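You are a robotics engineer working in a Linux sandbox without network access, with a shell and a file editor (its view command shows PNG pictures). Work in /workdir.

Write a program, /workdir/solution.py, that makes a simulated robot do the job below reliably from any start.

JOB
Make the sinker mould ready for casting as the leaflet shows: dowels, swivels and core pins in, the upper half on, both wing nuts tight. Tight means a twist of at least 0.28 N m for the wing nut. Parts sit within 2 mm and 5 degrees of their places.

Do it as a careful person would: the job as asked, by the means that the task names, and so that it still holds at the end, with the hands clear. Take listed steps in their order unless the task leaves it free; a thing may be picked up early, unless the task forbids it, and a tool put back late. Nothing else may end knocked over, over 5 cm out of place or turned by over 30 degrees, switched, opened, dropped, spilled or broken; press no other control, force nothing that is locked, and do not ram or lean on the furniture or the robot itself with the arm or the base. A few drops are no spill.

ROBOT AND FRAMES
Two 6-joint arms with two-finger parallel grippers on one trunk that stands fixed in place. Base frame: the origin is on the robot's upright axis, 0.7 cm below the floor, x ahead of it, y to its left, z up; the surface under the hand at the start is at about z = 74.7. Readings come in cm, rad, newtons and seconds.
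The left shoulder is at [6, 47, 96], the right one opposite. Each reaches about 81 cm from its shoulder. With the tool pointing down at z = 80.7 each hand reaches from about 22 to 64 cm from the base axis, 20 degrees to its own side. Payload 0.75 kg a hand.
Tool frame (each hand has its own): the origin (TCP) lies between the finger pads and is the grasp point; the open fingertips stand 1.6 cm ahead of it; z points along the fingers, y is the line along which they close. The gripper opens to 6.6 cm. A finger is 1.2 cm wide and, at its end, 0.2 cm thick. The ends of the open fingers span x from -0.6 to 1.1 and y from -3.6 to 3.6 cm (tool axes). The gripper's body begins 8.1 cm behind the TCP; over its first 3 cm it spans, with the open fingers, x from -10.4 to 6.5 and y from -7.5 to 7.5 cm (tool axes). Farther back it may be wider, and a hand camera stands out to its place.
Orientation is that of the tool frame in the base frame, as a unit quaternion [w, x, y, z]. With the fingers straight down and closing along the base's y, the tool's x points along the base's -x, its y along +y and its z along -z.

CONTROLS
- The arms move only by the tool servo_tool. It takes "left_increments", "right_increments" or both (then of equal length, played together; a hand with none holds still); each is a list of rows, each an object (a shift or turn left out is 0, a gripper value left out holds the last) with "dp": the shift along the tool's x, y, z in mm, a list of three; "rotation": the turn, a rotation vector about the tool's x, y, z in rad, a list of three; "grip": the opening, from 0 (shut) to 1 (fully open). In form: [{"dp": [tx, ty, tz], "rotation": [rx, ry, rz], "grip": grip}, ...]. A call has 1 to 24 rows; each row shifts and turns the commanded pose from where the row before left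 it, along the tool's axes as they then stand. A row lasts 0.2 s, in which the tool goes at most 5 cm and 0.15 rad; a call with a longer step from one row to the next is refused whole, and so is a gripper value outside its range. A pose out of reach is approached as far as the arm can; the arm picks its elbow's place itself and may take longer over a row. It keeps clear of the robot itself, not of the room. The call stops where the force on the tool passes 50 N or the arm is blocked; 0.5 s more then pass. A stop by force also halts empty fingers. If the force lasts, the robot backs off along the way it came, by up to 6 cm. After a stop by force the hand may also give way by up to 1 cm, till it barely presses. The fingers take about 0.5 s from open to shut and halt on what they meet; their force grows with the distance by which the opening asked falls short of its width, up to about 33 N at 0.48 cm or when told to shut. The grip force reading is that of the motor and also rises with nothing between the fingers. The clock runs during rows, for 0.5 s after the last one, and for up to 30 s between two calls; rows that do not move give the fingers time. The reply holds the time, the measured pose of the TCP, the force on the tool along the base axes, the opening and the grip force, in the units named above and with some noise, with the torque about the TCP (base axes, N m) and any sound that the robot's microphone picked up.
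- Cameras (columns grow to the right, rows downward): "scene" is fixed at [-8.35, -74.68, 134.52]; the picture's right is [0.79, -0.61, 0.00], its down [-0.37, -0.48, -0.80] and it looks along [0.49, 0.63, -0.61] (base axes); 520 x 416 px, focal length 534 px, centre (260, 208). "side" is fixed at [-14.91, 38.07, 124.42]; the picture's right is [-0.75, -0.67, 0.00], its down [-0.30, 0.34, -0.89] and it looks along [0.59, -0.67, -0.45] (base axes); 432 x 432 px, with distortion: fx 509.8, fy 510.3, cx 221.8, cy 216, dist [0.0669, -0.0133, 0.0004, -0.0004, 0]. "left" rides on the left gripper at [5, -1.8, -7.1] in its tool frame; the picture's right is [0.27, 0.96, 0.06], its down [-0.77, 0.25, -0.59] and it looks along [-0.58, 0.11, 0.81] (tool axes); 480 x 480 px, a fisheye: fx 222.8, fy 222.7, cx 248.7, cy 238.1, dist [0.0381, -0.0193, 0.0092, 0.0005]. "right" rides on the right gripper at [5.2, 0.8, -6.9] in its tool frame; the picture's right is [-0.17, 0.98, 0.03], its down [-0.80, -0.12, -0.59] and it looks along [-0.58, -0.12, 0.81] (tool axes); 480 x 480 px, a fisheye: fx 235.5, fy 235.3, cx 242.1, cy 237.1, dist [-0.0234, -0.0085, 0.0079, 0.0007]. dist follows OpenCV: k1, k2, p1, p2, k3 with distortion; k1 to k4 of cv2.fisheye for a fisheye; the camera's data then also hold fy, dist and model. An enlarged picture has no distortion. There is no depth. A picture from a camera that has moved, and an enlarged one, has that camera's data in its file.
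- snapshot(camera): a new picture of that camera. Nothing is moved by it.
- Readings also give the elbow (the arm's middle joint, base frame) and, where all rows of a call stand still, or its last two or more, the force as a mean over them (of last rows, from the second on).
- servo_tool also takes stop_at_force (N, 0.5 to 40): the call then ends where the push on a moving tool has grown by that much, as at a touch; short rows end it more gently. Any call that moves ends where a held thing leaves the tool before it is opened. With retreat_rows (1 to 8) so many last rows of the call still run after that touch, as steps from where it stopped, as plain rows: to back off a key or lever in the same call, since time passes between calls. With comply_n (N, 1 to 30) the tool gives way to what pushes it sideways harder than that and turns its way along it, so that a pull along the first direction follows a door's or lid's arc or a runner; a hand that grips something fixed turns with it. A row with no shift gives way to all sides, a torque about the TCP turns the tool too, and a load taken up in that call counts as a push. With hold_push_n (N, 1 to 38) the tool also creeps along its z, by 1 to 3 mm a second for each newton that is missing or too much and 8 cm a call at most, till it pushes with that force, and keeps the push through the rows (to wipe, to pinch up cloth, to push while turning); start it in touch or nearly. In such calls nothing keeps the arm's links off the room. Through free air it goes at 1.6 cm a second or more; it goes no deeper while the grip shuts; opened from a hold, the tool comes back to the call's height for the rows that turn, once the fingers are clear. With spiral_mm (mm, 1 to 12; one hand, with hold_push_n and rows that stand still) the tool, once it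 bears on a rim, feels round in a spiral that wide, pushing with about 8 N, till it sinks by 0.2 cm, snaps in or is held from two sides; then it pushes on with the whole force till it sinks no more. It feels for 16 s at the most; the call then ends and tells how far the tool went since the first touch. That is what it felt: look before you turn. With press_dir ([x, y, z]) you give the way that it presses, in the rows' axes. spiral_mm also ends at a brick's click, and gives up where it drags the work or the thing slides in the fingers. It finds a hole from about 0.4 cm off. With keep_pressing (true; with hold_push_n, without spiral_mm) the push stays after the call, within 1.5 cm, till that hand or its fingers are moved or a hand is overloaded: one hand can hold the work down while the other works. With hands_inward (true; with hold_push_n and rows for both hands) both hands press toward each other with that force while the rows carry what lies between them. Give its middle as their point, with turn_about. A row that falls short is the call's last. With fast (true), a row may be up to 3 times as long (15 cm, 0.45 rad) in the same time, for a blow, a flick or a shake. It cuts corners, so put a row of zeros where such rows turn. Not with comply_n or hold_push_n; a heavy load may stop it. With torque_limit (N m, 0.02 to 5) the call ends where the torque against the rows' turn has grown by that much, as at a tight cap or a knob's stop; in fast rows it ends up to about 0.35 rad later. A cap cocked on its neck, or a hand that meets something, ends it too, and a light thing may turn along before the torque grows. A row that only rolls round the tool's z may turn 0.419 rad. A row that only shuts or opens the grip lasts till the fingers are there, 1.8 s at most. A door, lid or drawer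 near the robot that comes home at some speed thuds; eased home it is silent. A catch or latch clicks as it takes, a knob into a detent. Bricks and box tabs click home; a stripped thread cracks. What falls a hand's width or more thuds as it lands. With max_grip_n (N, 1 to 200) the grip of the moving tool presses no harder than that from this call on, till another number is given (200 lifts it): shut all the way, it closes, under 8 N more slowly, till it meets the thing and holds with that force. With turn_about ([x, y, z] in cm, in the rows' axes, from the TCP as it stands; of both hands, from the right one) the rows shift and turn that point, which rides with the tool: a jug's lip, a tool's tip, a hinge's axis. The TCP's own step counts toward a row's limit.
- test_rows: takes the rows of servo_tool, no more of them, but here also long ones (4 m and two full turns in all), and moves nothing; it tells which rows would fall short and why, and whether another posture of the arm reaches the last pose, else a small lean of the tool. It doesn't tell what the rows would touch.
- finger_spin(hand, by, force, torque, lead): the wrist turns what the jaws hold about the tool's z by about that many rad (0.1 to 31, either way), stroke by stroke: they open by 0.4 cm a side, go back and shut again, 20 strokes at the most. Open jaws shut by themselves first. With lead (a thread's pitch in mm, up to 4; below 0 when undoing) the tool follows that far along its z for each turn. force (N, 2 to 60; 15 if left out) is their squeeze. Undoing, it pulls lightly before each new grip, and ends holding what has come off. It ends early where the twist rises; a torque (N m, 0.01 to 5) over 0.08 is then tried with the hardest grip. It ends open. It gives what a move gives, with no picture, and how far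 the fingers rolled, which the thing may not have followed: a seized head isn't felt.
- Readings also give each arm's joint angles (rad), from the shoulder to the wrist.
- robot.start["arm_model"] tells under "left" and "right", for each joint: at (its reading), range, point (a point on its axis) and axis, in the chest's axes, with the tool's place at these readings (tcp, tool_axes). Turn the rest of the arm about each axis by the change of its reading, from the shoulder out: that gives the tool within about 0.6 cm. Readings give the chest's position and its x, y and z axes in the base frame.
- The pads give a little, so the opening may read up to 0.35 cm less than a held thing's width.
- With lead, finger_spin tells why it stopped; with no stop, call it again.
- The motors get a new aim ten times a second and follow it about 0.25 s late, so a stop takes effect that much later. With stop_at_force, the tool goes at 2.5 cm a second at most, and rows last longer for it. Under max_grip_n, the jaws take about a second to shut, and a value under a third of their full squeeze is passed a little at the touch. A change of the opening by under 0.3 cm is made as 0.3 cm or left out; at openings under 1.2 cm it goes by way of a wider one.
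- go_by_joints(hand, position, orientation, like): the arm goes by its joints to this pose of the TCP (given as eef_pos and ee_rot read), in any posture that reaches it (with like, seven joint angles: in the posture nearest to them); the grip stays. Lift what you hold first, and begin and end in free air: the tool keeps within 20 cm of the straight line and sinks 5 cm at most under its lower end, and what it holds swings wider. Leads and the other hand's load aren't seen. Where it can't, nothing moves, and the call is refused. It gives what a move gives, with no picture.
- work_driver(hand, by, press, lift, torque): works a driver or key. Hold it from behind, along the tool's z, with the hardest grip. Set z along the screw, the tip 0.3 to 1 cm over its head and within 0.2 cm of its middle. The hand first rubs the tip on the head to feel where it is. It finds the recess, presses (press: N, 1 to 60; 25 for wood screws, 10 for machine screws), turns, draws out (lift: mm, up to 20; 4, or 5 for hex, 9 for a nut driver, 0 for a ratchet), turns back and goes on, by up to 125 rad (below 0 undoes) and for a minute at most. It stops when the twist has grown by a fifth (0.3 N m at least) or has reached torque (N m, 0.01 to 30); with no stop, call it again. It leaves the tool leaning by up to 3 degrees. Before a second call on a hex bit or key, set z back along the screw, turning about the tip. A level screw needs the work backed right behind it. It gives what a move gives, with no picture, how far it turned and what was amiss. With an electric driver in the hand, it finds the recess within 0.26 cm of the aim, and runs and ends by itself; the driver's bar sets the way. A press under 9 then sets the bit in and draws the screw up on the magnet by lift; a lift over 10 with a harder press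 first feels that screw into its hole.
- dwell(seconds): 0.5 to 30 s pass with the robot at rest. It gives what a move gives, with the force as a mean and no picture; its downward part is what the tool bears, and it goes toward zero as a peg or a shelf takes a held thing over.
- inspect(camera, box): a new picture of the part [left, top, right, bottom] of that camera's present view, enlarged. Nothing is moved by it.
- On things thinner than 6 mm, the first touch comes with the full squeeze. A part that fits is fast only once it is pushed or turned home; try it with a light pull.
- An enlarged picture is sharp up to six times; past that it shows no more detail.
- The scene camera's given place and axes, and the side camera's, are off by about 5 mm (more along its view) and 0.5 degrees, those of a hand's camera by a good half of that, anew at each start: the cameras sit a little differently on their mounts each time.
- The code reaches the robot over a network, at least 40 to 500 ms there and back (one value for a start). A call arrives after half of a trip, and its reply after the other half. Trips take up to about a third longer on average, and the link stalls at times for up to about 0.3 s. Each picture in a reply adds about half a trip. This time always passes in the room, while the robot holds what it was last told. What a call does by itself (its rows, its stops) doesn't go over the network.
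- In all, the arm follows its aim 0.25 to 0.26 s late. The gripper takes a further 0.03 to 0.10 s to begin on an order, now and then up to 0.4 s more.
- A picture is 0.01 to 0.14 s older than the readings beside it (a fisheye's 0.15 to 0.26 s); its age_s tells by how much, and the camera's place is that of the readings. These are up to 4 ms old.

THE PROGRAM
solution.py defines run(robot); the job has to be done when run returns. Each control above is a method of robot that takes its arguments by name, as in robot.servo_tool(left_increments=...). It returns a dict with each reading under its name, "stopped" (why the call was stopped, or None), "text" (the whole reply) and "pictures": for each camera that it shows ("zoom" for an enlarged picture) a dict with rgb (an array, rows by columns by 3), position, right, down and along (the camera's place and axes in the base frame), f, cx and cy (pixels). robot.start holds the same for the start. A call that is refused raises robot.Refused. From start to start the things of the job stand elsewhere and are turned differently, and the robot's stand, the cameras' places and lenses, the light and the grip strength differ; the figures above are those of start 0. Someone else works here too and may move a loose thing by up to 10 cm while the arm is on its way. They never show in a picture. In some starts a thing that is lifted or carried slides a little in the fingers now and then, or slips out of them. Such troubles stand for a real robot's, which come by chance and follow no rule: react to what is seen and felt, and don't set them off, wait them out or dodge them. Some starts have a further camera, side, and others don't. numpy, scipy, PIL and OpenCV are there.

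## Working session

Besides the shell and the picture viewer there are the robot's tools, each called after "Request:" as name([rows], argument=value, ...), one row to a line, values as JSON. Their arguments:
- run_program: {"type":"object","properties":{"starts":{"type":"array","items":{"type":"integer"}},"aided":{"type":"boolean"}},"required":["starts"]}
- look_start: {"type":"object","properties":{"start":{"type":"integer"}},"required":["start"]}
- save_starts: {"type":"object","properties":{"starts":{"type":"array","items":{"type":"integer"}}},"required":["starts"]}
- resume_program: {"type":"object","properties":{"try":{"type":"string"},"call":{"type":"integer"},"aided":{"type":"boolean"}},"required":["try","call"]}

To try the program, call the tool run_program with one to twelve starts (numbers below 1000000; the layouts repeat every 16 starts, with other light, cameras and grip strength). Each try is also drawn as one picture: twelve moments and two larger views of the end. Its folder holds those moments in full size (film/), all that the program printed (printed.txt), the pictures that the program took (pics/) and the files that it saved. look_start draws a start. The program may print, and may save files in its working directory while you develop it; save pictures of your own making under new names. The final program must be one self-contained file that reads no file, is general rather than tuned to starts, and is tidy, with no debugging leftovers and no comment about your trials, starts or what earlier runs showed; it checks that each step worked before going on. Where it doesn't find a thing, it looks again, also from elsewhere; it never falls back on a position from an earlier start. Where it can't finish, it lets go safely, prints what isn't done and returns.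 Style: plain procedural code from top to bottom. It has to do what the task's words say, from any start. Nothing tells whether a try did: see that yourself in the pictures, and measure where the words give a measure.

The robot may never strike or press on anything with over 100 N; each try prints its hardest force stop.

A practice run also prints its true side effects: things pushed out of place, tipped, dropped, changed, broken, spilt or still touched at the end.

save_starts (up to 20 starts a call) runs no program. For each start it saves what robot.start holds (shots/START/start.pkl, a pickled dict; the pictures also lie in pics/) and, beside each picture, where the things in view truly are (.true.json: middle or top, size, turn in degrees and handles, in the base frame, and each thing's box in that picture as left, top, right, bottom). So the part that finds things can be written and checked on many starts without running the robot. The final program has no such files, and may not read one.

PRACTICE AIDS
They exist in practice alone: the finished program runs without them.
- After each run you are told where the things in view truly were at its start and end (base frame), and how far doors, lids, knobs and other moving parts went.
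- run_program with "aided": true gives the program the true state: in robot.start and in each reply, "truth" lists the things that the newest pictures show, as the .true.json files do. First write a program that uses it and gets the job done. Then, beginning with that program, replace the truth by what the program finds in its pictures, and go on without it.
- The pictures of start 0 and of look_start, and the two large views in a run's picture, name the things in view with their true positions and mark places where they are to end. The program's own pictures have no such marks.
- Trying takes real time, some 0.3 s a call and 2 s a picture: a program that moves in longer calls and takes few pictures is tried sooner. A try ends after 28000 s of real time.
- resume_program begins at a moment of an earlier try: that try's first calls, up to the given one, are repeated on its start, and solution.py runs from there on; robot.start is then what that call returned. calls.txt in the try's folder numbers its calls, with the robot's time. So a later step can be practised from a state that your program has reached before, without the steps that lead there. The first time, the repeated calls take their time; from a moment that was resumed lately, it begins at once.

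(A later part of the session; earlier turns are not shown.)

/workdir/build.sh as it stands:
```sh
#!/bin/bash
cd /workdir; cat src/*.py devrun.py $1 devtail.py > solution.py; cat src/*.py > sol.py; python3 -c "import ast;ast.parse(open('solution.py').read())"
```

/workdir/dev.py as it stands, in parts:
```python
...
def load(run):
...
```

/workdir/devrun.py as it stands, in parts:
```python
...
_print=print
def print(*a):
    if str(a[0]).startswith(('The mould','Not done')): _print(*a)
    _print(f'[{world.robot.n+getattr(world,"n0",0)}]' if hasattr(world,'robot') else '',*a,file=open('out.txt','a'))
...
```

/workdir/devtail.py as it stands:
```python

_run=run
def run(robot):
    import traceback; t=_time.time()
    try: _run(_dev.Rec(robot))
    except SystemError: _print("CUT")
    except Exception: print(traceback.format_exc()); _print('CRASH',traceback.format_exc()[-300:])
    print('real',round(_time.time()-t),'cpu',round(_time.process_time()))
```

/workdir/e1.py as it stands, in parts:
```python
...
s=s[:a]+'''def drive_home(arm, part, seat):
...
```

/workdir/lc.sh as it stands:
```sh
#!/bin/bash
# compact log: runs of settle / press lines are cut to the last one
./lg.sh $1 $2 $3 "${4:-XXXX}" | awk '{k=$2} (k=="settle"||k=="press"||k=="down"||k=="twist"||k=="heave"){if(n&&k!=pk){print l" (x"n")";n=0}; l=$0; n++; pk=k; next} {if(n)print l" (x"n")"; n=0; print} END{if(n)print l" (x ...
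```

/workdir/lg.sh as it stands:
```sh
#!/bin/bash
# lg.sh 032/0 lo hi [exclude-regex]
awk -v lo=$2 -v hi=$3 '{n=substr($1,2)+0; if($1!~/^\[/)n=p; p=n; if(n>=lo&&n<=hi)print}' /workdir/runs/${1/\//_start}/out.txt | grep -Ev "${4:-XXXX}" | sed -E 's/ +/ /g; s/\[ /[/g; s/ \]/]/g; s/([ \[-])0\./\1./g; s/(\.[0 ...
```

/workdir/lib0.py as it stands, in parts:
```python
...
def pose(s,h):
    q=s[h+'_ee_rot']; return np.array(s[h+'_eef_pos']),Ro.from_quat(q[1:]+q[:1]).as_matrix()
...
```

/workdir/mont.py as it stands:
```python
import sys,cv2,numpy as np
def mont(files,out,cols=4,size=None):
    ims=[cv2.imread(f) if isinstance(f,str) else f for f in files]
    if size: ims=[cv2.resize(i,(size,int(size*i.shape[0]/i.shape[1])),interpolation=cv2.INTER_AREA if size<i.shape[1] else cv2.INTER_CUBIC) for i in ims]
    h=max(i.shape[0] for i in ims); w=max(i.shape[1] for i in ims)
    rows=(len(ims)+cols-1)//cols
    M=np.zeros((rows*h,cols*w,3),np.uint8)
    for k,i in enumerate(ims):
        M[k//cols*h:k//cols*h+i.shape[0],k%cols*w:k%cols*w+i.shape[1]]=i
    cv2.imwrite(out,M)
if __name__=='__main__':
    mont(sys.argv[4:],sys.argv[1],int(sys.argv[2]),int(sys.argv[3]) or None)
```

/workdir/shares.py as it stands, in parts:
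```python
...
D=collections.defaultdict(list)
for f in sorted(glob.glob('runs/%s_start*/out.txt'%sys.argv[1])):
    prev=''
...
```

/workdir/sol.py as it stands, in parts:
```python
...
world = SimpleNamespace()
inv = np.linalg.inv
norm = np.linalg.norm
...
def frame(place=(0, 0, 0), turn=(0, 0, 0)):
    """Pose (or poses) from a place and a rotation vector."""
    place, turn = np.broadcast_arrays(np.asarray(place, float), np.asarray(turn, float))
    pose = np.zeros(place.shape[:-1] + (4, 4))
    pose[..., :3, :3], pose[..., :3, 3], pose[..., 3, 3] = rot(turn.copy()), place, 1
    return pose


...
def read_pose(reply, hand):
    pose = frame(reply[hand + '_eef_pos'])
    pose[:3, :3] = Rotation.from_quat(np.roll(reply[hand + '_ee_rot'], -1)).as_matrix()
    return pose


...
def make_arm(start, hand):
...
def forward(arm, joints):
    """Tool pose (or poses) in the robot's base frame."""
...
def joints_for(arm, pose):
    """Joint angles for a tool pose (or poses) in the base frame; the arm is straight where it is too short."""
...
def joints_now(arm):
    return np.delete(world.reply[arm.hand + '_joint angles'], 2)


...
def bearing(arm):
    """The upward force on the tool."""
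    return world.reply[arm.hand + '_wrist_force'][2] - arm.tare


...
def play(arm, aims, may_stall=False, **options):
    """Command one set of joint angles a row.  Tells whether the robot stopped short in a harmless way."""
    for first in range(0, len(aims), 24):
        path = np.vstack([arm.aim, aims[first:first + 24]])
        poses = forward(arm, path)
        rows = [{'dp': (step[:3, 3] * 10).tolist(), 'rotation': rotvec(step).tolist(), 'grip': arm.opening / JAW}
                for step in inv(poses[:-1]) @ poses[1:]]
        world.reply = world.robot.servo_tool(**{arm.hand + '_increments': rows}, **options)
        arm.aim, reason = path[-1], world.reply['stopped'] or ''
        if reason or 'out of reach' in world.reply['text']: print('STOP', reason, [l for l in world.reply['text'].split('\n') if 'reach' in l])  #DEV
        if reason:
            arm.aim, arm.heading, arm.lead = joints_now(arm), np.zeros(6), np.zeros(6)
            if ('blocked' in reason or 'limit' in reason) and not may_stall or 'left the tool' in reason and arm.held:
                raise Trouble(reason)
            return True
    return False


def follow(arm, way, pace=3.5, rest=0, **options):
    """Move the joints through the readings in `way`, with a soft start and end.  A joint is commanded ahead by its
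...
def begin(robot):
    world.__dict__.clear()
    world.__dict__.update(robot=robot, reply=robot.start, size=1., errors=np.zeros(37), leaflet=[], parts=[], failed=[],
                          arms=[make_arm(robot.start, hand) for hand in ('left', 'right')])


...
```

```bash
cd /workdir; ls runs | tail -1; ./lc.sh 038/4 0 2000 "mould|convey" | head -60
```

```text
038_start4
[359] restored /workdir/runs/037_start4/ck_359_swi.pkl .0
[365] pinpoint swivel [-5.868 -1.787 -.094] [-.029 .114 -.672 -.026 .78 .05] .67 14 (T [48.9 -1.5 77.5] -84.0 45)
[365] sits swivel [-.012 .141 -.094 -.028 .788 .054]
[365] PLAN swivel right 9.73 final 4.43 [.65 1.04 .85 .54 1.09 -1.21] [.7 1.07 .74 .34 1.2 2.15] [-5.2 -1.9]
[367] seen swivel [-5.959 -1.764 -.093] [-.091 .023 . -.001 -.001 .003] .84
[369] seen swivel [-6.005 -1.812 -.087] [-.046 -.048 .006 .004 .001 -.007] .86
[373] settle [.061 .047 -.074] [. -.4 .3] 5.1 (x4)
[374] gripped 4.28 4.43 [-.09 .043 -.037] [-.06 -.036 .035 .003 .006 -.004]
[376] held [.02 -.053 -.066 -.003 -.021 .] .97 .97 4.28 w [.045 .056 .049] (T [48.6 -1.5 79.8] -84.0 45)
[379] held [.004 .021 -.018 -.004 .003 -.002] .95 .95 4.28 w [.002 .021 .018] (T [49.1 -1.5 80.9] 93.0 2)
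[386] settle [.009 -.054 .002] [-.1 . .2] -.6 (x6)
[386] release [-.009 .054 .058 .002 -. -.003] .0
[395] pinpoint swivel [-5.894 -1.899 -.102] [-.045 .034 -.119 .012 .009 -.006] .88 13 (T [48.8 -1.6 77.5] 93.0 0)
[395] sits swivel [-.038 .029 -.102 .011 .01 -.01]
[395] PLAN core pin right .0 final 1.41 [.98 .78 1.37 .06 1.03 -1.01] [.69 .92 1.03 .07 1.24 .66] [2.9 -4.1]
[397] seen core pin [-3.886 -18.406 -2.081] [-.036 .002 -. -.001 .002 .015] .73
[399] seen core pin [-3.894 -18.417 -2.08] [-.007 -.011 . -. .001 .001] .88
[402] settle [.062 -.066 -.074] [-.1 -.1 .1] .2 (x3)
[403] gripped 1.3 1.41 [-.031 -.085 -.074] [-.061 .057 .073 .002 .002 -.001]
[405] held [-.007 -.034 -.024 . -.001 -.002] .98 .98 1.3 w [-.019 .028 .024] (T [31.3 -2.0 78.1] 27.0 0)
[407] held [-.005 .039 -.013 -. -.001 .] .96 .96 1.3 w [-.039 .005 .014] (T [49.2 -9.9 80.6] -86.0 1)
[420] settle [.013 .063 .06] [-1.1 .2 -.1] 2.8 (x12)
[420] release [-.013 -.113 . .019 -.003 .002] .0
[428] pinpoint core pin [2.876 -4.547 -.039] [-.073 .009 -. -.018 -.013 -.002] .93 5 (T [49.3 -10.3 77.5] -87.0 0)
[428] sits core pin [-.052 -.115 -.039 .002 -.015 .]
[428] PLAN core pin right .05 final 1.41 [.82 .8 1.34 -.03 1.23 -.4] [.83 .93 1.01 -.1 1.1 -2.27] [-2.9 -5.]
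[430] seen core pin [5.116 -13.475 -2.082] [.036 .072 -.002 .002 .005 -.001] .63
[432] seen core pin [5.078 -13.46 -2.083] [-.038 .015 -.001 .001 .002 .001] .83
[436] settle [-.011 .025 .041] [-.2 -.1 -.] .3 (x4)
[437] gripped 1.3 1.41 [.01 .02 .043] [.03 -.016 -.059 .003 .003 .003]
[439] held [-.013 -.019 .003 . .006 -.002] .81 .81 1.3 w [-.005 .022 -.006] (T [37.0 -15.8 78.1] 164.0 0)
[441] held [.032 -.007 -. -. .008 -.002] .69 .69 1.3 w [-.007 .031 .006] (T [49.2 -4.4 80.7] -87.0 1)
[450] settle [-.006 -.06 -.051] [-1.4 -.2 -.] 1.1 (x8)
[450] release [.006 .01 .111 .025 .004 .] .0
[458] pinpoint core pin [-2.823 -4.466 -.028] [.084 .013 -.147 .017 .025 .051] .93 5 (T [49.0 -4.4 77.6] -82.0 45)
[458] sits core pin [.105 -.034 -.028 .04 .03 .051]
[458] PLAN core pin right .06 final 1.41 [.83 .88 1.11 -.11 .99 -2.3] [.83 .93 1.01 -.1 1.1 -2.27] [-2.9 -5.]
[460] seen core pin [-2.787 -4.485 -.029] [.036 -.019 -.001 -.001 -. .] .8
[462] seen core pin [-2.793 -4.532 -.03] [-.006 -.047 -.002 -.007 -.001 .002] .89
[468] settle [-.063 .052 .089] [-.2 -.2 .2] -1.0 (x6)
[469] gripped 1.3 1.41 [-.075 .063 .071] [-.048 -.088 -.012 .004 .003 -.001]
[471] held [. -.047 -.008 .002 -.002 -.017] .75 .75 1.3 w [-.046 -.004 .009] (T [48.9 -4.5 80.0] -81.0 45)
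[473] held [.017 .007 .014 -. -.016 .001] .76 .76 1.3 w [.008 .02 -.01] (T [49.2 -4.4 81.0] -86.0 44)
[482] settle [-.027 .003 .017] [-1.3 .1 -.] .0 (x8)
[482] release [.027 -.053 .043 .023 -.002 .] .0
[490] real 205 cpu 25
```

```bash
cd /workdir && cat dev.py && cat > t8.py <<'E'
from dv import *
import re
for run in sorted(glob.glob('runs/03[68]_start*')):
    txt=open(run+'/out.txt').read().split('\n'); n0=int(txt[0][1:txt[0].index(']')]) if 'restored' in txt[0] else 0
    L=None; kind=None
    for i,l in enumerate(txt):
        if 'PLAN' in l: kind=l.split()[2]; hand='left' if ' left' in l else 'right'
        if ' release' in l and kind=='core':
            if L is None: L={e[0]:e for e in dev.load(run) if e[1]=='servo_tool'}
            n=int(l[1:l.index(']')])-n0
            P=[read_pose(L[k][3],hand) for k in (n,n+1,n+2)]
            res=next((x for x in txt[i:] if "'T'" in x),'')
            print(run[5:],n,[((inv(P[0])@p)[:3,3]).round(2) for p in P[1:]],np.round(L[n][3][hand+'_wrist_force'],1), 'roll',np.degrees(P[0][2,1]).round(),res.split("'T'")[-1][-12:])
E
python3 t8.py
```

```text
"""Development helpers: recording proxy."""
import pickle, time, numpy as np, cv2
LIMIT=[1600]
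class Rec:
    def __init__(s, robot, fn='log.pkl'):
        s._r=robot; s.start=robot.start; s.Refused=robot.Refused; s._f=open(fn,'wb'); s.n=0
        s._dump('start',{},robot.start,0)
    def _dump(s,name,kw,r,dt):
        r=dict(r); r['pictures']={c:{k:v for k,v in p.items() if k!='rgb'} for c,p in r.get('pictures',{}).items()}
        pickle.dump((s.n,name,kw,r,dt),s._f); s._f.flush()
    def note(s,**kw): pickle.dump((s.n,'note',kw,{},0),s._f); s._f.flush()
    def __getattr__(s,name):
        f=getattr(s._r,name)
        def g(**kw):
            t=time.time(); s.n+=1
            if s.n>LIMIT[0]: raise SystemError('call limit')
            try: r=f(**kw)
            except s.Refused as e:
                s._dump(name,kw,{'refused':str(e)},time.time()-t); raise
            s._dump(name,kw,r,time.time()-t)
            for p in r.get('pictures',{}).values(): p['n']=s.n
            s.last=r
            return r
        return g

import glob, os
class Lazy(dict):
    def __missing__(s,k):
        if k=='rgb': return cv2.imread(s['file'])[:,:,::-1].copy()
        raise KeyError(k)
def load(run):
    if not os.path.isdir(str(run)): run=glob.glob('/workdir/runs/%03d_*'%int(run))[0]
    out=[]; f=open(run+'/log.pkl','rb')
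    files=sorted((int(os.path.basename(x).split('_')[0]),os.path.basename(x)[:-4].split('_')[1],x) for x in glob.glob(run+'/pics/*.png'))
    by={}
    for n,c,x in files: by.setdefault(c,[]).append(x)
    while True:
        try: e=pickle.load(f)
        except Exception: break
        for c,p in list(e[3].get('pictures',{}).items()):
            p=Lazy(p); p['file']=by[c].pop(0) if by.get(c) else None; p['n']=e[0]; e[3]['pictures'][c]=p
        out.append(e)
    return out
036_start10 403 [array([-0.07, -0.01,  0.01]), array([-0.08,  0.27, -2.94])] [-1.2  0.2 -0.2] roll -19.0 ], -98.0, 0)
036_start10 428 [array([ 0.08, -0.05, -0.02]), array([ 0.67, -0.12, -2.89])] [ 0.4 -0.2 -0.1] roll -1.0 ], -98.0, 0)
036_start11 355 [array([-0.01,  0.02,  0.  ]), array([ 0.42,  0.11, -2.87])] [-1.9 -3.6  0.3] roll -19.0 , -82.0, 11)
036_start11 413 [array([ 0.11,  0.04, -0.01]), array([ 0.12,  0.05, -3.32])] [-0.4  0.2  0. ] roll 1.0 ], -81.0, 0)
036_start14 362 [array([ 0.06, -0.12, -0.02]), array([ 0.3 , -0.48, -2.93])] [ 1.   0.9 -0.3] roll 20.0 0], 0.0, 90)
036_start14 446 [array([ 0.04, -0.07,  0.  ]), array([ 0.09,  0.16, -2.84])] [ 1.4 -1.4  0.5] roll -20.0 , -91.0, 45)
036_start15 388 [array([ 0.03, -0.08,  0.01]), array([ 0.05,  0.16, -2.93])] [ 0.  -0.3  0.2] roll -18.0 ], -99.0, 0)
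036_start15 422 [array([-0.06, -0.08, -0.01]), array([ 0.71,  0.28, -2.95])] [-1.3 -2.9  0.2] roll -17.0 , -100.0, 0)
036_start18 370 [array([-0.02, -0.06, -0.  ]), array([-0.06, -0.3 , -2.75])] [-0.7  0.4  2.2] roll 22.0 , -81.0, 45)
036_start18 412 [array([ 0.08, -0.07,  0.03]), array([ 0.29, -0.53, -2.19])] [1.5 1.  4.8] roll 16.0 , -76.0, 83)
036_start18 468 [array([-0.01,  0.02, -0.02]), array([ 0.04, -0.21, -2.92])] [-3.6 -3.2  7.1] roll 21.0 4], 4.0, 90)
036_start18 515 [array([ 0.06,  0.08, -0.02]), array([ 0.37,  0.31, -2.73])] [0.9 0.4 0.2] roll -22.0 , -85.0, 45)
036_start8 354 [array([-0.18,  0.18, -0.03]), array([-0.24,  0.09, -3.19])] [-1.7 -1.2  5.9] roll 19.0 ], -95.0, 0)
036_start8 388 [array([-0.07,  0.17,  0.13]), array([ 1.14,  0.61, -2.65])] [-0.3  0.1  0.3] roll -20.0 , -89.0, 45)
036_start8 441 [array([ 0.01, -0.  ,  0.  ]), array([ 0.3 ,  0.01, -2.84])] [ 2.3 -1.5  0.2] roll -25.0 ], -4.0, 90)
036_start8 479 [array([ 0.09, -0.03, -0.  ]), array([ 0.18,  0.11, -2.73])] [0.3 0.5 7.4] roll -25.0 9], 7.0, 90)
038_start4 61 [array([-0.11,  0.02, -0.04]), array([ 0.07, -0.1 , -3.16])] [0.1 1.6 2.8] roll 1.0 ], -87.0, 0)
038_start4 91 [array([-0.15,  0.1 ,  0.22]), array([-0.  ,  0.27, -2.37])] [1.2 1.8 1.1] roll -1.0 , -82.0, 45)
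038_start4 123 [array([ 0.09, -0.01, -0.02]), array([ 0.34,  0.15, -2.64])] [-0.6 -0.6  0. ] roll -1.0 
```

```bash
cd /workdir; cat > t9.py <<'E'
from dv import *
import pickle
def series(run):
    L=dev.load(run); st=L[0][3]; out={}
    for hand in ('left','right'):
        arm=make_arm(st,hand); C=read_pose(st,hand); S=[]; q0=np.delete(st[hand+'_joint angles'],2); a0=joints_for(arm,C)
        for e in L:
            if e[1]!='servo_tool' or hand+'_increments' not in e[2]: continue
            r=e[3]; rows=e[2][hand+'_increments']; A=[a0]
            for row in rows: C=C@frame(np.array(row['dp'])/10,row['rotation']); A.append(joints_for(arm,C))
            q=np.delete(r[hand+'_joint angles'],2)
            if r['stopped']: C=forward(arm,q)
            a0=joints_for(arm,C)
            S.append(SimpleNamespace(n=e[0],A=np.array(A),q0=q0,q=q,f=np.array(r[hand+'_wrist_force']),stop=r['stopped'],grip=rows[-1]['grip'],gap=r[hand+'_finger_gap'],pose=read_pose(r,hand),arm=arm)); q0=q
        out[hand]=S
    return out
if __name__=='__main__':
    ALL={}
    for run in sorted(glob.glob('runs/036_start*')):
        for hand,S in series(run).items():
            S=[s for s in S if s.n<420]; k=next((i for i,s in enumerate(S) if s.stop),len(S)); S=S[:k]; ALL[run,hand]=S
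            txt=''
            for j in range(5):
                D=[(s.A[-1,j]-s.q[j],np.sign(s.q[j]-s.q0[j]),norm(s.pose[:2,3]-s.arm.shoulder[:2])-55) for s in S if .015<abs(s.q[j]-s.q0[j]) and len(s.A)<9 and norm(s.f)<9]
                D=np.array(D)
                if len(D)<10: continue
                X=np.c_[np.ones(len(D)),D[:,1],D[:,2]/10,D[:,1]*D[:,2]/10]; c=np.linalg.lstsq(X,D[:,0],rcond=None)[0]
                txt+=' | %4.1f %4.1f (%4.1f) ±%.1f'%(c[0]*1e3,c[1]*1e3,c[3]*1e3,np.std(D[:,0]-X@c)*1e3)
            print(run[14:].rjust(2),hand[0],txt)
    pickle.dump(ALL,open('tmp/series.pkl','wb'))
E
python3 t9.py
```

```text
10 l  | -0.1  1.1 ( 0.6) ±1.6 | -13.0 15.5 ( 3.7) ±3.5 |  9.5  4.7 (-0.4) ±6.1 |  0.3  1.5 ( 2.2) ±4.2 | -6.4  2.8 ( 0.0) ±4.5
10 r  |  2.6  0.7 ( 0.9) ±1.3 | -10.6 15.8 ( 1.3) ±4.0 |  6.8  8.9 ( 1.1) ±5.2 | -2.7  1.7 (-0.8) ±5.3 | -6.8  3.6 ( 0.3) ±3.6
11 l  |  2.4  2.8 ( 0.6) ±2.4 | -9.0 13.3 ( 1.7) ±7.6 | -5.5  4.2 (-1.9) ±5.8 | 14.7  2.9 ( 0.0) ±6.5 |  0.5  2.3 (-0.5) ±4.6
11 r  | -6.0 16.1 ( 2.7) ±2.6 | -1.7  1.5 (-2.8) ±5.5
12 l  | -14.0 15.0 ( 1.4) ±5.6 | -0.1 -1.0 ( 1.9) ±7.0 | -11.7  2.1 ( 0.1) ±6.9
12 r  | -1.7  0.9 (-1.1) ±3.5 | -3.9 11.0 ( 0.5) ±19.0 | -11.6  6.3 (-8.7) ±28.3 | -1.6  1.8 (-0.4) ±5.3 | -5.3  1.9 (-0.5) ±11.6
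14 l  | -8.4 16.4 ( 2.3) ±5.3 |  4.9  2.9 ( 1.5) ±7.2 | -3.2  1.0 (-2.0) ±6.5 | -7.7  2.4 ( 0.1) ±4.4
14 r  | -2.4  1.4 (-0.1) ±2.8 | -13.3 15.1 ( 1.6) ±3.2 |  5.7  6.3 (-1.9) ±3.5 |  2.5  3.8 ( 0.2) ±7.9 | -5.3  4.4 ( 0.9) ±4.7
15 l  |  1.1  1.0 ( 0.0) ±1.9 | -12.9 15.2 ( 2.3) ±3.1 |  8.2  8.5 ( 1.5) ±6.7 | -6.3  2.4 ( 0.4) ±5.8 | -5.1  4.9 ( 1.2) ±4.1
15 r  | -14.9 14.9 ( 2.6) ±6.4 | 13.0  4.1 (-3.0) ±6.8 | -1.4  4.6 ( 3.8) ±4.9 | -11.1  2.3 ( 0.3) ±5.6
17 l  | -0.3  1.3 (-0.8) ±2.1 | -15.2 13.1 ( 0.6) ±4.2 |  6.8  0.5 (-5.1) ±8.8 |  4.5  4.2 ( 0.8) ±4.4 | -7.5  2.5 (-0.6) ±5.1
17 r  | -2.1  1.4 ( 0.9) ±1.6 | -6.4 12.3 (-1.6) ±2.8 | -4.5 -0.1 (-3.0) ±7.6 | -1.2  5.8 ( 1.4) ±4.0
18 l  | -10.2 15.5 ( 2.6) ±6.2 |  9.6 -0.5 ( 5.5) ±11.1 | -3.6  3.4 ( 0.3) ±4.9 | -8.3  0.1 (-0.4) ±6.6
18 r  | -0.0  0.9 ( 1.2) ±1.7 | -12.4 16.8 ( 1.8) ±4.4 |  3.7  4.5 (-3.0) ±10.5 | -7.0  3.3 ( 0.4) ±5.2
21 l  | -1.9  1.3 (-2.2) ±1.0 | -9.6 12.6 ( 3.3) ±6.5 | -0.1  0.1 (-6.1) ±9.9 | -0.6  0.5 (-4.4) ±7.3 | -6.3  3.8 ( 0.2) ±6.8
21 r  | -8.7 16.0 ( 3.9) ±4.6 |  2.7  5.0 (-0.3) ±4.4 | -0.8  6.9 ( 4.7) ±8.3 | -2.4  2.9 (-0.2) ±3.9
 4 l  | -9.6 16.9 ( 0.6) ±3.4 | -1.1 10.5 (-6.2) ±6.2 | -5.7  3.1 (-2.4) ±3.3 | -1.6  4.0 (-0.6) ±3.6
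 4 r  |  0.1  1.9 (-0.8) ±1.5 | -12.4 16.0 ( 3.7) ±4.5 |  5.2  7.3 (-0.2) ±7.1 |  2.4  0.9 (-0.7) ±4.3 | -5.8  2.3 (-1.3) ±4.9
 6 l 
 6 r  | -2.4  1.4 (-0.0) ±1.9 | -14.1 13.1 ( 1.1) ±7.6 | 12.2  5.8 (-8.9) ±8.6 |  5.8  2.7 (-1.8) ±5.8 | -6.9  1.1 (-1.8) ±6.0
 7 l 
 7 r  | -1.8  0.7 (-0.7) ±2.6 | -15.2 15.8 ( 3.3) ±6.8 | 11.2  4.9 (-1.6) ±10.0 | -0.8  2.1 (-1.3) ±4.3 | -9.8  4.6 ( 0.7) ±5.5
 8 l  | -7.8 14.6 ( 2.3) ±6.4 |  9.4  4.8 ( 3.7) ±7.9 | -2.8  2.6 (-3.3) ±5.3 | -7.7  1.6 ( 0.1) ±7.3
 8 r  | -1.2  0.4 (-4.5) ±1.8 | -10.2 13.4 ( 2.2) ±6.6 |  2.0  5.8 (-6.4) ±6.3 | -1.3  1.9 (-0.2) ±4.5 | -7.4  3.4 ( 2.2) ±5.9
```

```bash
cd /workdir && cat > t10.py <<'E'
from dv import *
ALL=pickle.load(open('tmp/series.pkl','rb'))
D={'pre':[],'shut':[],'open':[]}
for k,S in ALL.items():
    for a,b in zip(S,S[1:]):
        if len(b.A)==2 and abs(b.A[1]-b.A[0]).max()<1e-6 and b.grip!=a.grip:
            D['shut' if b.grip==0 else 'open' if a.grip==0 else 'pre'].append(b.pose[:3,3]-a.pose[:3,3])
for k,v in D.items(): print(k,len(v),np.mean(v,0),np.std(v,0),np.median(np.abs(v),0))
for j in range(6):
    R=[]
    for k,S in ALL.items():
        for a,b in zip(S,S[1:]):
            ha,hb=[np.sign(s.q[j]-s.q0[j]) for s in (a,b)]
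            mono=all((np.diff(s.A[:,j])*h>=-1e-4).all() and abs(s.q[j]-s.q0[j])>.0025 for s,h in((a,ha),(b,hb)))
            if mono and ha!=hb and len(b.A)<9 and len(a.A)<9 and max(norm(a.f),norm(b.f))<7 and abs(b.q-a.q)[:5].max()<.15:
                R.append((((b.A[-1,j]-b.q[j])-(a.A[-1,j]-a.q[j]))*hb/2*1e3,(norm(b.pose[:2,3]-b.arm.shoulder[:2])-55)/10,len(a.A),len(b.A),hb))
    R=np.array(R); X=np.c_[np.ones(len(R)),R[:,1]]; c=np.linalg.lstsq(X,R[:,0],rcond=None)[0]; e=R[:,0]-X@c
    print(j,len(R),c.round(1),np.percentile(e,[2,10,50,90,98]).round(1),'short-short',np.mean(e[(R[:,2]<3)&(R[:,3]<3)]).round(1),'long-long',np.mean(e[(R[:,2]>3)&(R[:,3]>3)]).round(1))
E
python3 t10.py 2>&1 | grep -v Warn
```

```text
  return _methods._mean(a, axis=axis, dtype=dtype,
  ret = ret.dtype.type(ret / rcount)
pre 69 [-0.004  0.017 -0.093] [0.096 0.075 0.159] [0.05 0.03 0.07]
shut 66 [ 0.017 -0.003 -0.003] [0.093 0.08  0.087] [0.025 0.03  0.01 ]
open 61 [-0.001  0.005 -0.016] [0.071 0.064 0.053] [0.03 0.04 0.01]
0 32 [ 1.2 -0.1] [-2.1 -1.2 -0.2  1.6  2.5] short-short nan long-long 0.0
1 22 [16.   2.7] [-3.9 -3.2  0.3  2.6  3.5] short-short nan long-long 0.2
2 96 [ 4.7 -1.4] [-7.  -4.3 -0.1  4.1  9.1] short-short -1.6 long-long 0.2
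3 135 [1.3 0.2] [-4.  -2.6 -0.   2.7  6.1] short-short -0.5 long-long 0.9
4 173 [ 1.8 -0.3] [-5.8 -4.1 -0.1  4.   6.5] short-short -1.1 long-long 0.1
5 176 [ 0.6 -0.1] [-4.4 -3.  -0.2  3.2  5.6] short-short -0.7 long-long 1.2
```

```bash
cd /workdir && cat > x9.py <<'E'
def run(robot):
    begin(robot); arm=world.arms[0]
    def P(): return np.array(world.reply['left_eef_pos'])
    for name,f in (('grip only',lambda i:[{'grip':.3+.3*(i%2)}]),('zeros',lambda i:[{'dp':[0,0,0],'rotation':[0,0,0],'grip':.3+.3*(i%2)}]),
                   ('tiny',lambda i:[{'dp':[1e-14,0,0],'rotation':[1e-16,0,0],'grip':.3+.3*(i%2)}]),('rot only',lambda i:[{'rotation':[0,0,.01*(-1)**i]}]),
                   ('dp .1',lambda i:[{'dp':[.1*(-1)**i,0,0]}]),('two rows',lambda i:[{'dp':[.1,0,0]},{'dp':[-.1,0,0]}]),('eight rows',lambda i:[{'dp':[.1,0,0]},{'dp':[-.1,0,0]}]*4)):
        D=[]
        for i in range(14):
            p=P(); world.reply=robot.servo_tool(left_increments=f(i)); D.append(P()-p)
        _print(name,np.sqrt(np.mean(np.square(D[1:]),0)).round(3))
E
./build.sh x9.py
```

```text
(no output)
```

Request:
run_program(starts=[0], aided=true)

```text
start 0: the program ran to its end; ended at 107 s after 98 calls; force stops 0; side effects: none; picture: runs/039_start0/film.png
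truly, at the start (base frame, cm): upper mould half middle [39.0, 8.0, 75.5], turned 17.0 degrees; black dowel pin middle [32.4, -3.9, 76.1], turned -64.0 degrees; black dowel pin middle [45.1, -43.2, 76.1], turned -10.0 degrees; brass swivel middle [32.4, -8.0, 75.1], turned 121.0 degrees; brass swivel middle [39.0, 2.5, 75.1], turned -68.0 degrees; brass swivel middle [44.6, -25.8, 75.1], turned 66.0 degrees; red core pin middle [40.9, -30.7, 75.3], turned -97.0 degrees; red core pin middle [33.3, -47.1, 75.3], turned 170.0 degrees; wing nut middle [33.0, -12.7, 75.6], turned 6.0 degrees; wing nut middle [36.2, -41.1, 75.6], turned 156.0 degrees; dowel block middle [47.8, -33.5, 75.3], turned -137.0 degrees; red hook tin middle [36.9, -66.7, 75.5], turned -58.0 degrees; leaflet middle [68.4, -22.9, 87.9], turned -88.0 degrees
truly, at the end (base frame, cm): upper mould half middle [39.0, 8.0, 75.5], turned 17.0 degrees; black dowel pin middle [32.4, -3.9, 76.1], turned -64.0 degrees; black dowel pin middle [45.1, -43.2, 76.1], turned -10.0 degrees; brass swivel middle [32.4, -8.0, 75.1], turned 121.0 degrees; brass swivel middle [39.0, 2.5, 75.1], turned -68.0 degrees; brass swivel middle [44.6, -25.8, 75.1], turned 66.0 degrees; red core pin middle [40.9, -30.7, 75.3], turned -97.0 degrees; red core pin middle [33.3, -47.1, 75.3], turned 170.0 degrees; wing nut middle [33.0, -12.7, 75.6], turned 6.0 degrees; wing nut middle [36.2, -41.1, 75.6], turned 156.0 degrees; dowel block middle [47.8, -33.5, 75.3], turned -137.0 degrees; red hook tin middle [36.9, -66.7, 75.5], turned -58.0 degrees; leaflet middle [68.4, -22.9, 87.9], turned -88.0 degrees
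grip only [0.023 0.043 0.113]
zeros [0. 0. 0.]
tiny [0. 0. 0.]
rot only [0.033 0.049 0.263]
dp .1 [0.006 0.008 0.031]
two rows [0.007 0.014 0.077]
eight rows [0.009 0.015 0.11 ]
```

```bash
cd /workdir && cat > x9.py <<'E'
def run(robot):
    begin(robot); arm=world.arms[0]
    def P(): return np.array(world.reply['left_eef_pos'])
    follow(arm,np.array([[.8,.62,1.2,.1,1.1,.5]]))
    rng=np.random.default_rng(0)
    for j,size in ((9,0),(4,.006),(4,.006),(4,-.006),(4,-.003),(3,.006),(3,.003),(3,-.003),(5,.01),(5,.01),(0,.002),(0,.002),(0,-.002),(1,.004),(1,.004),(1,-.004),(1,-.004),(1,-.004),(2,.004),(2,.004),(2,-.004),(2,-.004)):
        q=[joints_now(arm)]; p=[P()]; t=[world.reply['time_s']]
        if j<9: follow(arm,q[0]+size*np.eye(6)[j])
        for k in range(4):
            q.append(joints_now(arm)); p.append(P()); t.append(world.reply['time_s'])
            if k<3: play(arm,arm.aim[None])
        print(j,size,*[(d*1000).round().astype(int) for d in np.diff(q,axis=0)[:2]],*np.diff(p,axis=0).round(2),np.diff(t).round(1)[:2])
E
./build.sh x9.py
```

```text
(no output)
```

Request:
run_program(starts=[0], aided=true)

```text
start 0: the program ran to its end; ended at 69 s after 88 calls; force stops 0; side effects: none; picture: runs/040_start0/film.png
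truly, at the start (base frame, cm): upper mould half middle [39.0, 8.0, 75.5], turned 17.0 degrees; black dowel pin middle [32.4, -3.9, 76.1], turned -64.0 degrees; black dowel pin middle [45.1, -43.2, 76.1], turned -10.0 degrees; brass swivel middle [32.4, -8.0, 75.1], turned 121.0 degrees; brass swivel middle [39.0, 2.5, 75.1], turned -68.0 degrees; brass swivel middle [44.6, -25.8, 75.1], turned 66.0 degrees; red core pin middle [40.9, -30.7, 75.3], turned -97.0 degrees; red core pin middle [33.3, -47.1, 75.3], turned 170.0 degrees; wing nut middle [33.0, -12.7, 75.6], turned 6.0 degrees; wing nut middle [36.2, -41.1, 75.6], turned 156.0 degrees; dowel block middle [47.8, -33.5, 75.3], turned -137.0 degrees; red hook tin middle [36.9, -66.7, 75.5], turned -58.0 degrees; leaflet middle [68.4, -22.9, 87.9], turned -88.0 degrees
truly, at the end (base frame, cm): upper mould half middle [39.0, 8.0, 75.5], turned 17.0 degrees; black dowel pin middle [32.4, -3.9, 76.1], turned -64.0 degrees; black dowel pin middle [45.1, -43.2, 76.1], turned -10.0 degrees; brass swivel middle [32.4, -8.0, 75.1], turned 121.0 degrees; brass swivel middle [39.0, 2.5, 75.1], turned -68.0 degrees; brass swivel middle [44.6, -25.8, 75.1], turned 66.0 degrees; red core pin middle [40.9, -30.7, 75.3], turned -97.0 degrees; red core pin middle [33.3, -47.1, 75.3], turned 170.0 degrees; wing nut middle [33.0, -12.7, 75.6], turned 6.0 degrees; wing nut middle [36.2, -41.1, 75.6], turned 156.0 degrees; dowel block middle [47.8, -33.5, 75.3], turned -137.0 degrees; leaflet middle [68.4, -22.9, 87.9], turned -88.0 degrees; red hook tin middle [36.9, -66.7, 75.5], turned -58.0 degrees; silver thumb nut middle [48.7, 45.4, 75.6], turned -74.0 degrees; silver thumb nut middle [42.3, 46.3, 75.6], turned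 -74.0 degrees
```

```bash
cd /workdir && ./lg.sh 040/0 0 200; python3 - <<'E'
import dev,numpy as np
L=dev.load('runs/039_start0'); p=np.array([e[3]['left_eef_pos'] for e in L]); print(np.diff(p,axis=0)[:6].round(2).tolist()); print(np.diff(p,axis=0)[42:72].round(2).tolist())
E
```

```text
[4] 9 0 [0 0 0 0 0 0] [0 0 0 0 -2 0] [. . .] [. -.01 .01] [. . .] [. . .] [. .7]
[8] 4 .006 [0 0 5 2 -5 -1] [0 0 0 1 0 0] [-.04 -.01 -.09] [. -.01 .] [. . .] [. . .] [.7 .8]
[12] 4 .006 [0 0 4 2 2 0] [0 0 0 -3 1 0] [-.12 .08 -.16] [-.02 .08 -.01] [. . .] [. . .] [.9 .7]
[16] 4 -.006 [0 0 0 1 -5 0] [0 0 0 0 -3 0] [.08 -.11 .03] [.04 -.04 .01] [. . .] [. . .] [.8 .8]
[20] 4 -.003 [0 0 0 0 0 0] [0 0 0 0 0 0] [. . .] [. . .] [. . .] [. . .] [.8 .7]
[24] 3 .006 [0 0 0 0 0 0] [0 0 0 0 0 0] [. -.01 .] [. . .] [. . .] [. . .] [.8 .7]
[28] 3 .003 [1 0 0 0 0 1] [0 0 0 0 0 0] [-.1 -.09 .] [-.01 -.01 .] [. . .] [. . .] [.7 .8]
[32] 3 -.003 [0 0 0 0 0 0] [0 0 0 0 0 0] [. . .] [. . .] [. . .] [. . .] [.8 .8]
[36] 5 .01 [0 0 0 0 0 7] [0 0 0 0 0 0] [. . .] [. . .] [. . .] [. . .] [.8 .7]
[40] 5 .01 [0 0 0 0 0 16] [0 0 0 0 0 0] [. . .] [. . .] [. . .] [. . .] [.7 .8]
[44] 0 .002 [0 0 0 2 0 -2] [2 0 0 2 0 0] [-.09 -.05 .01] [-.01 -.01 .] [. . .] [. . .] [.8 .8]
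[48] 0 .002 [5 0 0 0 0 0] [2 0 0 0 0 2] [-.24 -.25 .] [-.03 -.02 .] [. . .] [. . .] [.8 .7]
[52] 0 -.002 [0 0 0 0 0 0] [0 0 0 0 0 0] [. . .] [. . .] [. . .] [. . .] [.7 .8]
[56] 1 .004 [0 0 7 3 -7 -2] [0 0 0 0 0 0] [-.09 -.02 -.19] [. . .] [. . .] [. . .] [.8 .8]
[60] 1 .004 [0 0 0 -1 0 -1] [0 0 0 0 0 0] [.02 .02 .] [. . .] [. . .] [. . .] [.8 .7]
[64] 1 -.004 [0 -2 0 0 3 0] [0 0 0 0 0 0] [-.03 .03 .02] [. . .] [. . .] [. . .] [.7 .8]
[68] 1 -.004 [0 -2 0 0 0 0] [0 0 0 0 2 0] [-.02 .03 .11] [. . .] [. . .] [. . .] [.8 .9]
[72] 1 -.004 [0 0 -4 0 7 0] [0 -3 -1 0 2 5] [-.05 .03 .1] [.06 -.05 .28] [.01 . .] [. . .] [.8 .7]
[76] 2 .004 [-2 0 1 -4 -6 7] [0 0 0 4 6 -2] [.11 .08 -.06] [-.13 -.02 .01] [. . .] [. . .] [1. .8]
[80] 2 .004 [0 0 7 1 0 -2] [0 0 0 0 0 0] [-.14 .11 -.26] [. . .] [. . .] [. . .] [.8 .7]
[84] 2 -.004 [0 0 -7 0 3 0] [0 0 0 0 0 0] [.06 -.07 .2] [. -.01 .01] [. . .] [. . .] [.8 .7]
[88] 2 -.004 [0 0 -7 0 4 0] [0 0 0 0 0 0] [.09 -.08 .22] [. . .] [. . .] [. . .] [.8 .7]
[88] real 40 cpu 1
[[0.03, -0.02, -0.24], [-0.01, 0.01, 0.0], [-0.01, 0.02, 0.0], [-0.02, 0.02, 0.0], [-0.01, 0.01, 0.34], [0.05, -0.09, -0.05]]
[[0.0, 0.0, 0.0], [-0.07, 0.07, -0.19], [0.01, 0.0, 0.55], [0.04, -0.09, 0.0], [-0.01, 0.02, -0.1], [-0.01, 0.0, 0.0], [-0.02, 0.02, 0.0], [0.0, -0.03, -0.4], [-0.01, 0.06, 0.52], [0.03, -0.08, -0.19], [0.0, 0.04, -0.08], [0.0, 0.0, -0.28], [-0.05, 0.04, -0.02], [0.06, -0.06, 0.0], [0.0, -0.01, 0.0], [0.0, 0.0, 0.01], [0.0, 0.0, 0.0], [0.0, 0.0, 0.0], [0.0, 0.0, 0.0], [0.0, 0.0, 0.0], [0.0, 0.0, 0.0], [0.0, 0.0, 0.0], [0.0, 0.0, 0.0], [0.0, 0.0, 0.0], [0.0, 0.0, 0.0], [0.0, 0.0, 0.0], [0.0, 0.0, 0.0], [0.02, 0.03, 0.11], [0.0, 0.01, 0.0], [0.0, 0.0, 0.0]]
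```

```bash
cd /workdir; python3 - <<'E'
import dev,numpy as np
np.set_printoptions(linewidth=200,suppress=True)
L=dev.load('runs/039_start0'); p=np.array([e[3]['left_eef_pos'] for e in L]); q=np.array([np.delete(e[3]['left_joint angles'],2) for e in L]); f=np.array([e[3]['left_wrist_force'] for e in L])
for i in list(range(0,18))+list(range(41,58))+list(range(69,99)):
    if i==0 or abs(p[i]-p[i-1]).max()>.015 or i<18: print(i,(p[i]-p[0]).round(2),((q[i]-q[0])*1000).round().astype(int),f[i],L[i][3]['time_s'])
print(L[5][3]['text'][:900])
E
```

```text
0 [0. 0. 0.] [0 0 0 0 0 0] [-0.4  0.3 -0.2] 0.0
1 [ 0.03 -0.02 -0.24] [ 0 -1 10  0 -7  0] [ 0.  -0.6 -0.5] 1.0
2 [ 0.02 -0.01 -0.24] [ 0  0 10  0 -6  0] [-0.3  1.7 -0.3] 2.3
3 [ 0.01  0.01 -0.24] [ 0  0 10  0 -6  0] [-1.7  1.5 -1.4] 3.3
4 [-0.01  0.03 -0.24] [ 0  0 10  0 -4  0] [-1.1  1.4 -1.4] 4.3
5 [-0.02  0.04  0.1 ] [ 0  0 -4  0  5  0] [-2.5  3.9 -2.9] 5.2
6 [ 0.03 -0.05  0.05] [ 0  0 -2  0  0  0] [ 1.3 -1.4  0. ] 6.2
7 [-0.02  0.05  0.12] [ 0  0 -4  0  5  0] [-2.8  4.4 -2.4] 7.2
8 [ 0.   -0.02 -0.08] [ 0 -1  5  0 -4  0] [ 2.6 -3.8  1.4] 8.1
9 [ 0.03 -0.04 -0.14] [ 0 -1  7  0 -6  0] [ 2.2 -4.8  1.7] 9.1
10 [ 0.03 -0.04 -0.14] [ 0 -1  7  0 -6  0] [ 0.4 -1.7  0.5] 10.1
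11 [ 0.03 -0.04 -0.14] [ 0 -1  7  0 -6  0] [ 0.5 -2.4  0.3] 11.0
12 [ 0.03 -0.04 -0.14] [ 0 -1  7  0 -6  0] [ 0.7 -2.3  0.9] 12.0
13 [ 0.03 -0.04 -0.14] [ 0 -1  7  0 -6  0] [ 0.5 -2.2  0.9] 12.9
14 [ 0.03 -0.04 -0.14] [ 0 -1  7  0 -6  0] [ 1.3 -1.7  0.6] 13.9
15 [ 0.03 -0.04 -0.14] [ 0 -1  7  0 -6  0] [ 1.8 -0.9  0.9] 14.9
16 [ 0.03 -0.04 -0.14] [ 0 -1  7  0 -6  0] [ 0.8 -1.4  0.3] 15.8
17 [ 0.03 -0.04 -0.14] [ 0 -1  7  0 -6  0] [ 2.1 -1.2  0.8] 16.8
44 [-0.04  0.03 -0.33] [ 0  0 12  0 -6  0] [-1.4  2.8 -1.8] 42.5
45 [-0.03  0.03  0.22] [ 0  0 -7  0  7 -6] [ 0.9 -0.1 -0.7] 43.3
46 [ 0.01 -0.06  0.22] [ 0  0 -7  2  3  0] [ 0.3 -1.2  1. ] 44.0
47 [ 0.   -0.04  0.12] [ 0  0 -2  2  1 -6] [ 1.1 -2.8  1.3] 44.8
49 [-0.03 -0.02  0.12] [ 0  0 -4  2  3 -6] [-1.6  2.8 -0.8] 46.3
50 [-0.03 -0.05 -0.28] [ 0  0 12  2 -7  0] [-1.4  0.5 -0.7] 47.2
51 [-0.04  0.01  0.24] [ 0  0 -9  2  8 -6] [-2.8  4.4 -1.8] 48.0
52 [-0.01 -0.07  0.05] [ 0 -1  0  2 -2  0] [ 2.2 -3.1  1.3] 48.7
53 [-0.01 -0.03 -0.03] [ 0 -1  2  2 -2 -7] [ 1.8 -3.7  1.9] 49.5
54 [-0.01 -0.03 -0.31] [ 0 -1 14  2 -9 -4] [ 3.  -3.7  1.5] 50.2
55 [-0.06  0.01 -0.33] [ 0  0 12  2 -4 -7] [-3.2  3.5 -2. ] 51.0
56 [ 0.   -0.05 -0.33] [  0  -1  14   0 -11  -2] [ 2.  -3.6  1.4] 51.8
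70 [ 0.02 -0.03 -0.21] [ 0  0  8  0 -6 -2] [-1.   2.5 -1.9] 62.5
73 [ 0.02 -0.02 -0.23] [ 0 -1 10  0 -7 -2] [ 2.7 -3.6  2.5] 65.5
77 [-0.01  0.02 -0.19] [ 0  0  8  0 -2  0] [-1.   2.  -1.7] 69.5
81 [0.   0.01 0.06] [ 0  0 -2  0  1  0] [-2.8  3.3 -1.6] 73.4
83 [ 0.   -0.03  0.18] [ 0  0 -5  0  3  0] [-3.   3.9 -2.2] 75.3
85 [-0.01 -0.03  0.13] [ 0 -1 -2  0  1  0] [ 1.8 -3.9  1. ] 78.5
86 [-0.02 -0.01 -0.18] [ 0 -1  8  0 -4  0] [ 0.6 -1.8  0.5] 80.6
87 [-0.01 -0.02 -0.21] [ 0  0  8  0 -6  0] [-2.6  3.9 -1.4] 82.8
89 [-0.02  0.02 -0.27] [ 0 -1 12  0 -6  0] [-0.9 -0.8  0.2] 87.1
90 [-0.01 -0.01 -0.08] [ 0  0  3  0 -2  0] [-2.9  4.3 -2.4] 89.3
91 [ 0.   -0.01 -0.12] [ 0 -1  7  0 -4  0] [ 3.4 -3.6  2.6] 91.4
96 [-0.01 -0.02 -0.02] [0 0 2 0 0 0] [-1.   0.6 -0.5] 102.3
97 [ 0.01 -0.02 -0.12] [ 0 -1  7  0 -4  0] [ 2.6 -2.8  1.4] 104.5
time_s: 5.2
left_eef_pos: [35.1, 2.1, 101.45]
left_ee_rot: [-0.005, 0.003, 1.0, 0.009]
left_wrist_force: [-2.5, 3.9, -2.9]
left_mean force: [-2.15, 3.38, -1.62]
left_moment: [-0.07, -0.01, 0.0]
left_finger_gap: 1.98
left_gripper_force: 0.0
left_joint angles: [0.997, 0.757, 0.0, 0.553, 0.0, 1.852, 0.99]
left_elbow: [19.59, 26.11, 113.7]
right_eef_pos: [37.18, -40.21, 108.67]
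right_ee_rot: [-0.007, 0.0, 1.0, -0.003]
right_wrist_force: [-0.9, 0.4, 0.0]
right_mean force: [-0.08, 0.03, -0.28]
right_moment: [0.04, -0.09, 0.02]
right_finger_gap: 6.6
right_gripper_force: 0.0
right_joint angles: [0.216, -0.12, 0.0, 1.62, -0.002, 1.658, 0.215]
right_elbow: [8.2, -46.52, 126.49]
left joints allow a turn about the tool's z of: [4.014, -1.92]
chest position: [0.01, -0.01, 96.01]
chest axes: [[1.0, 0.0, 0.0], [0.0, 1.0, 0.0], [0.0, 0.0, 1.0]]
```

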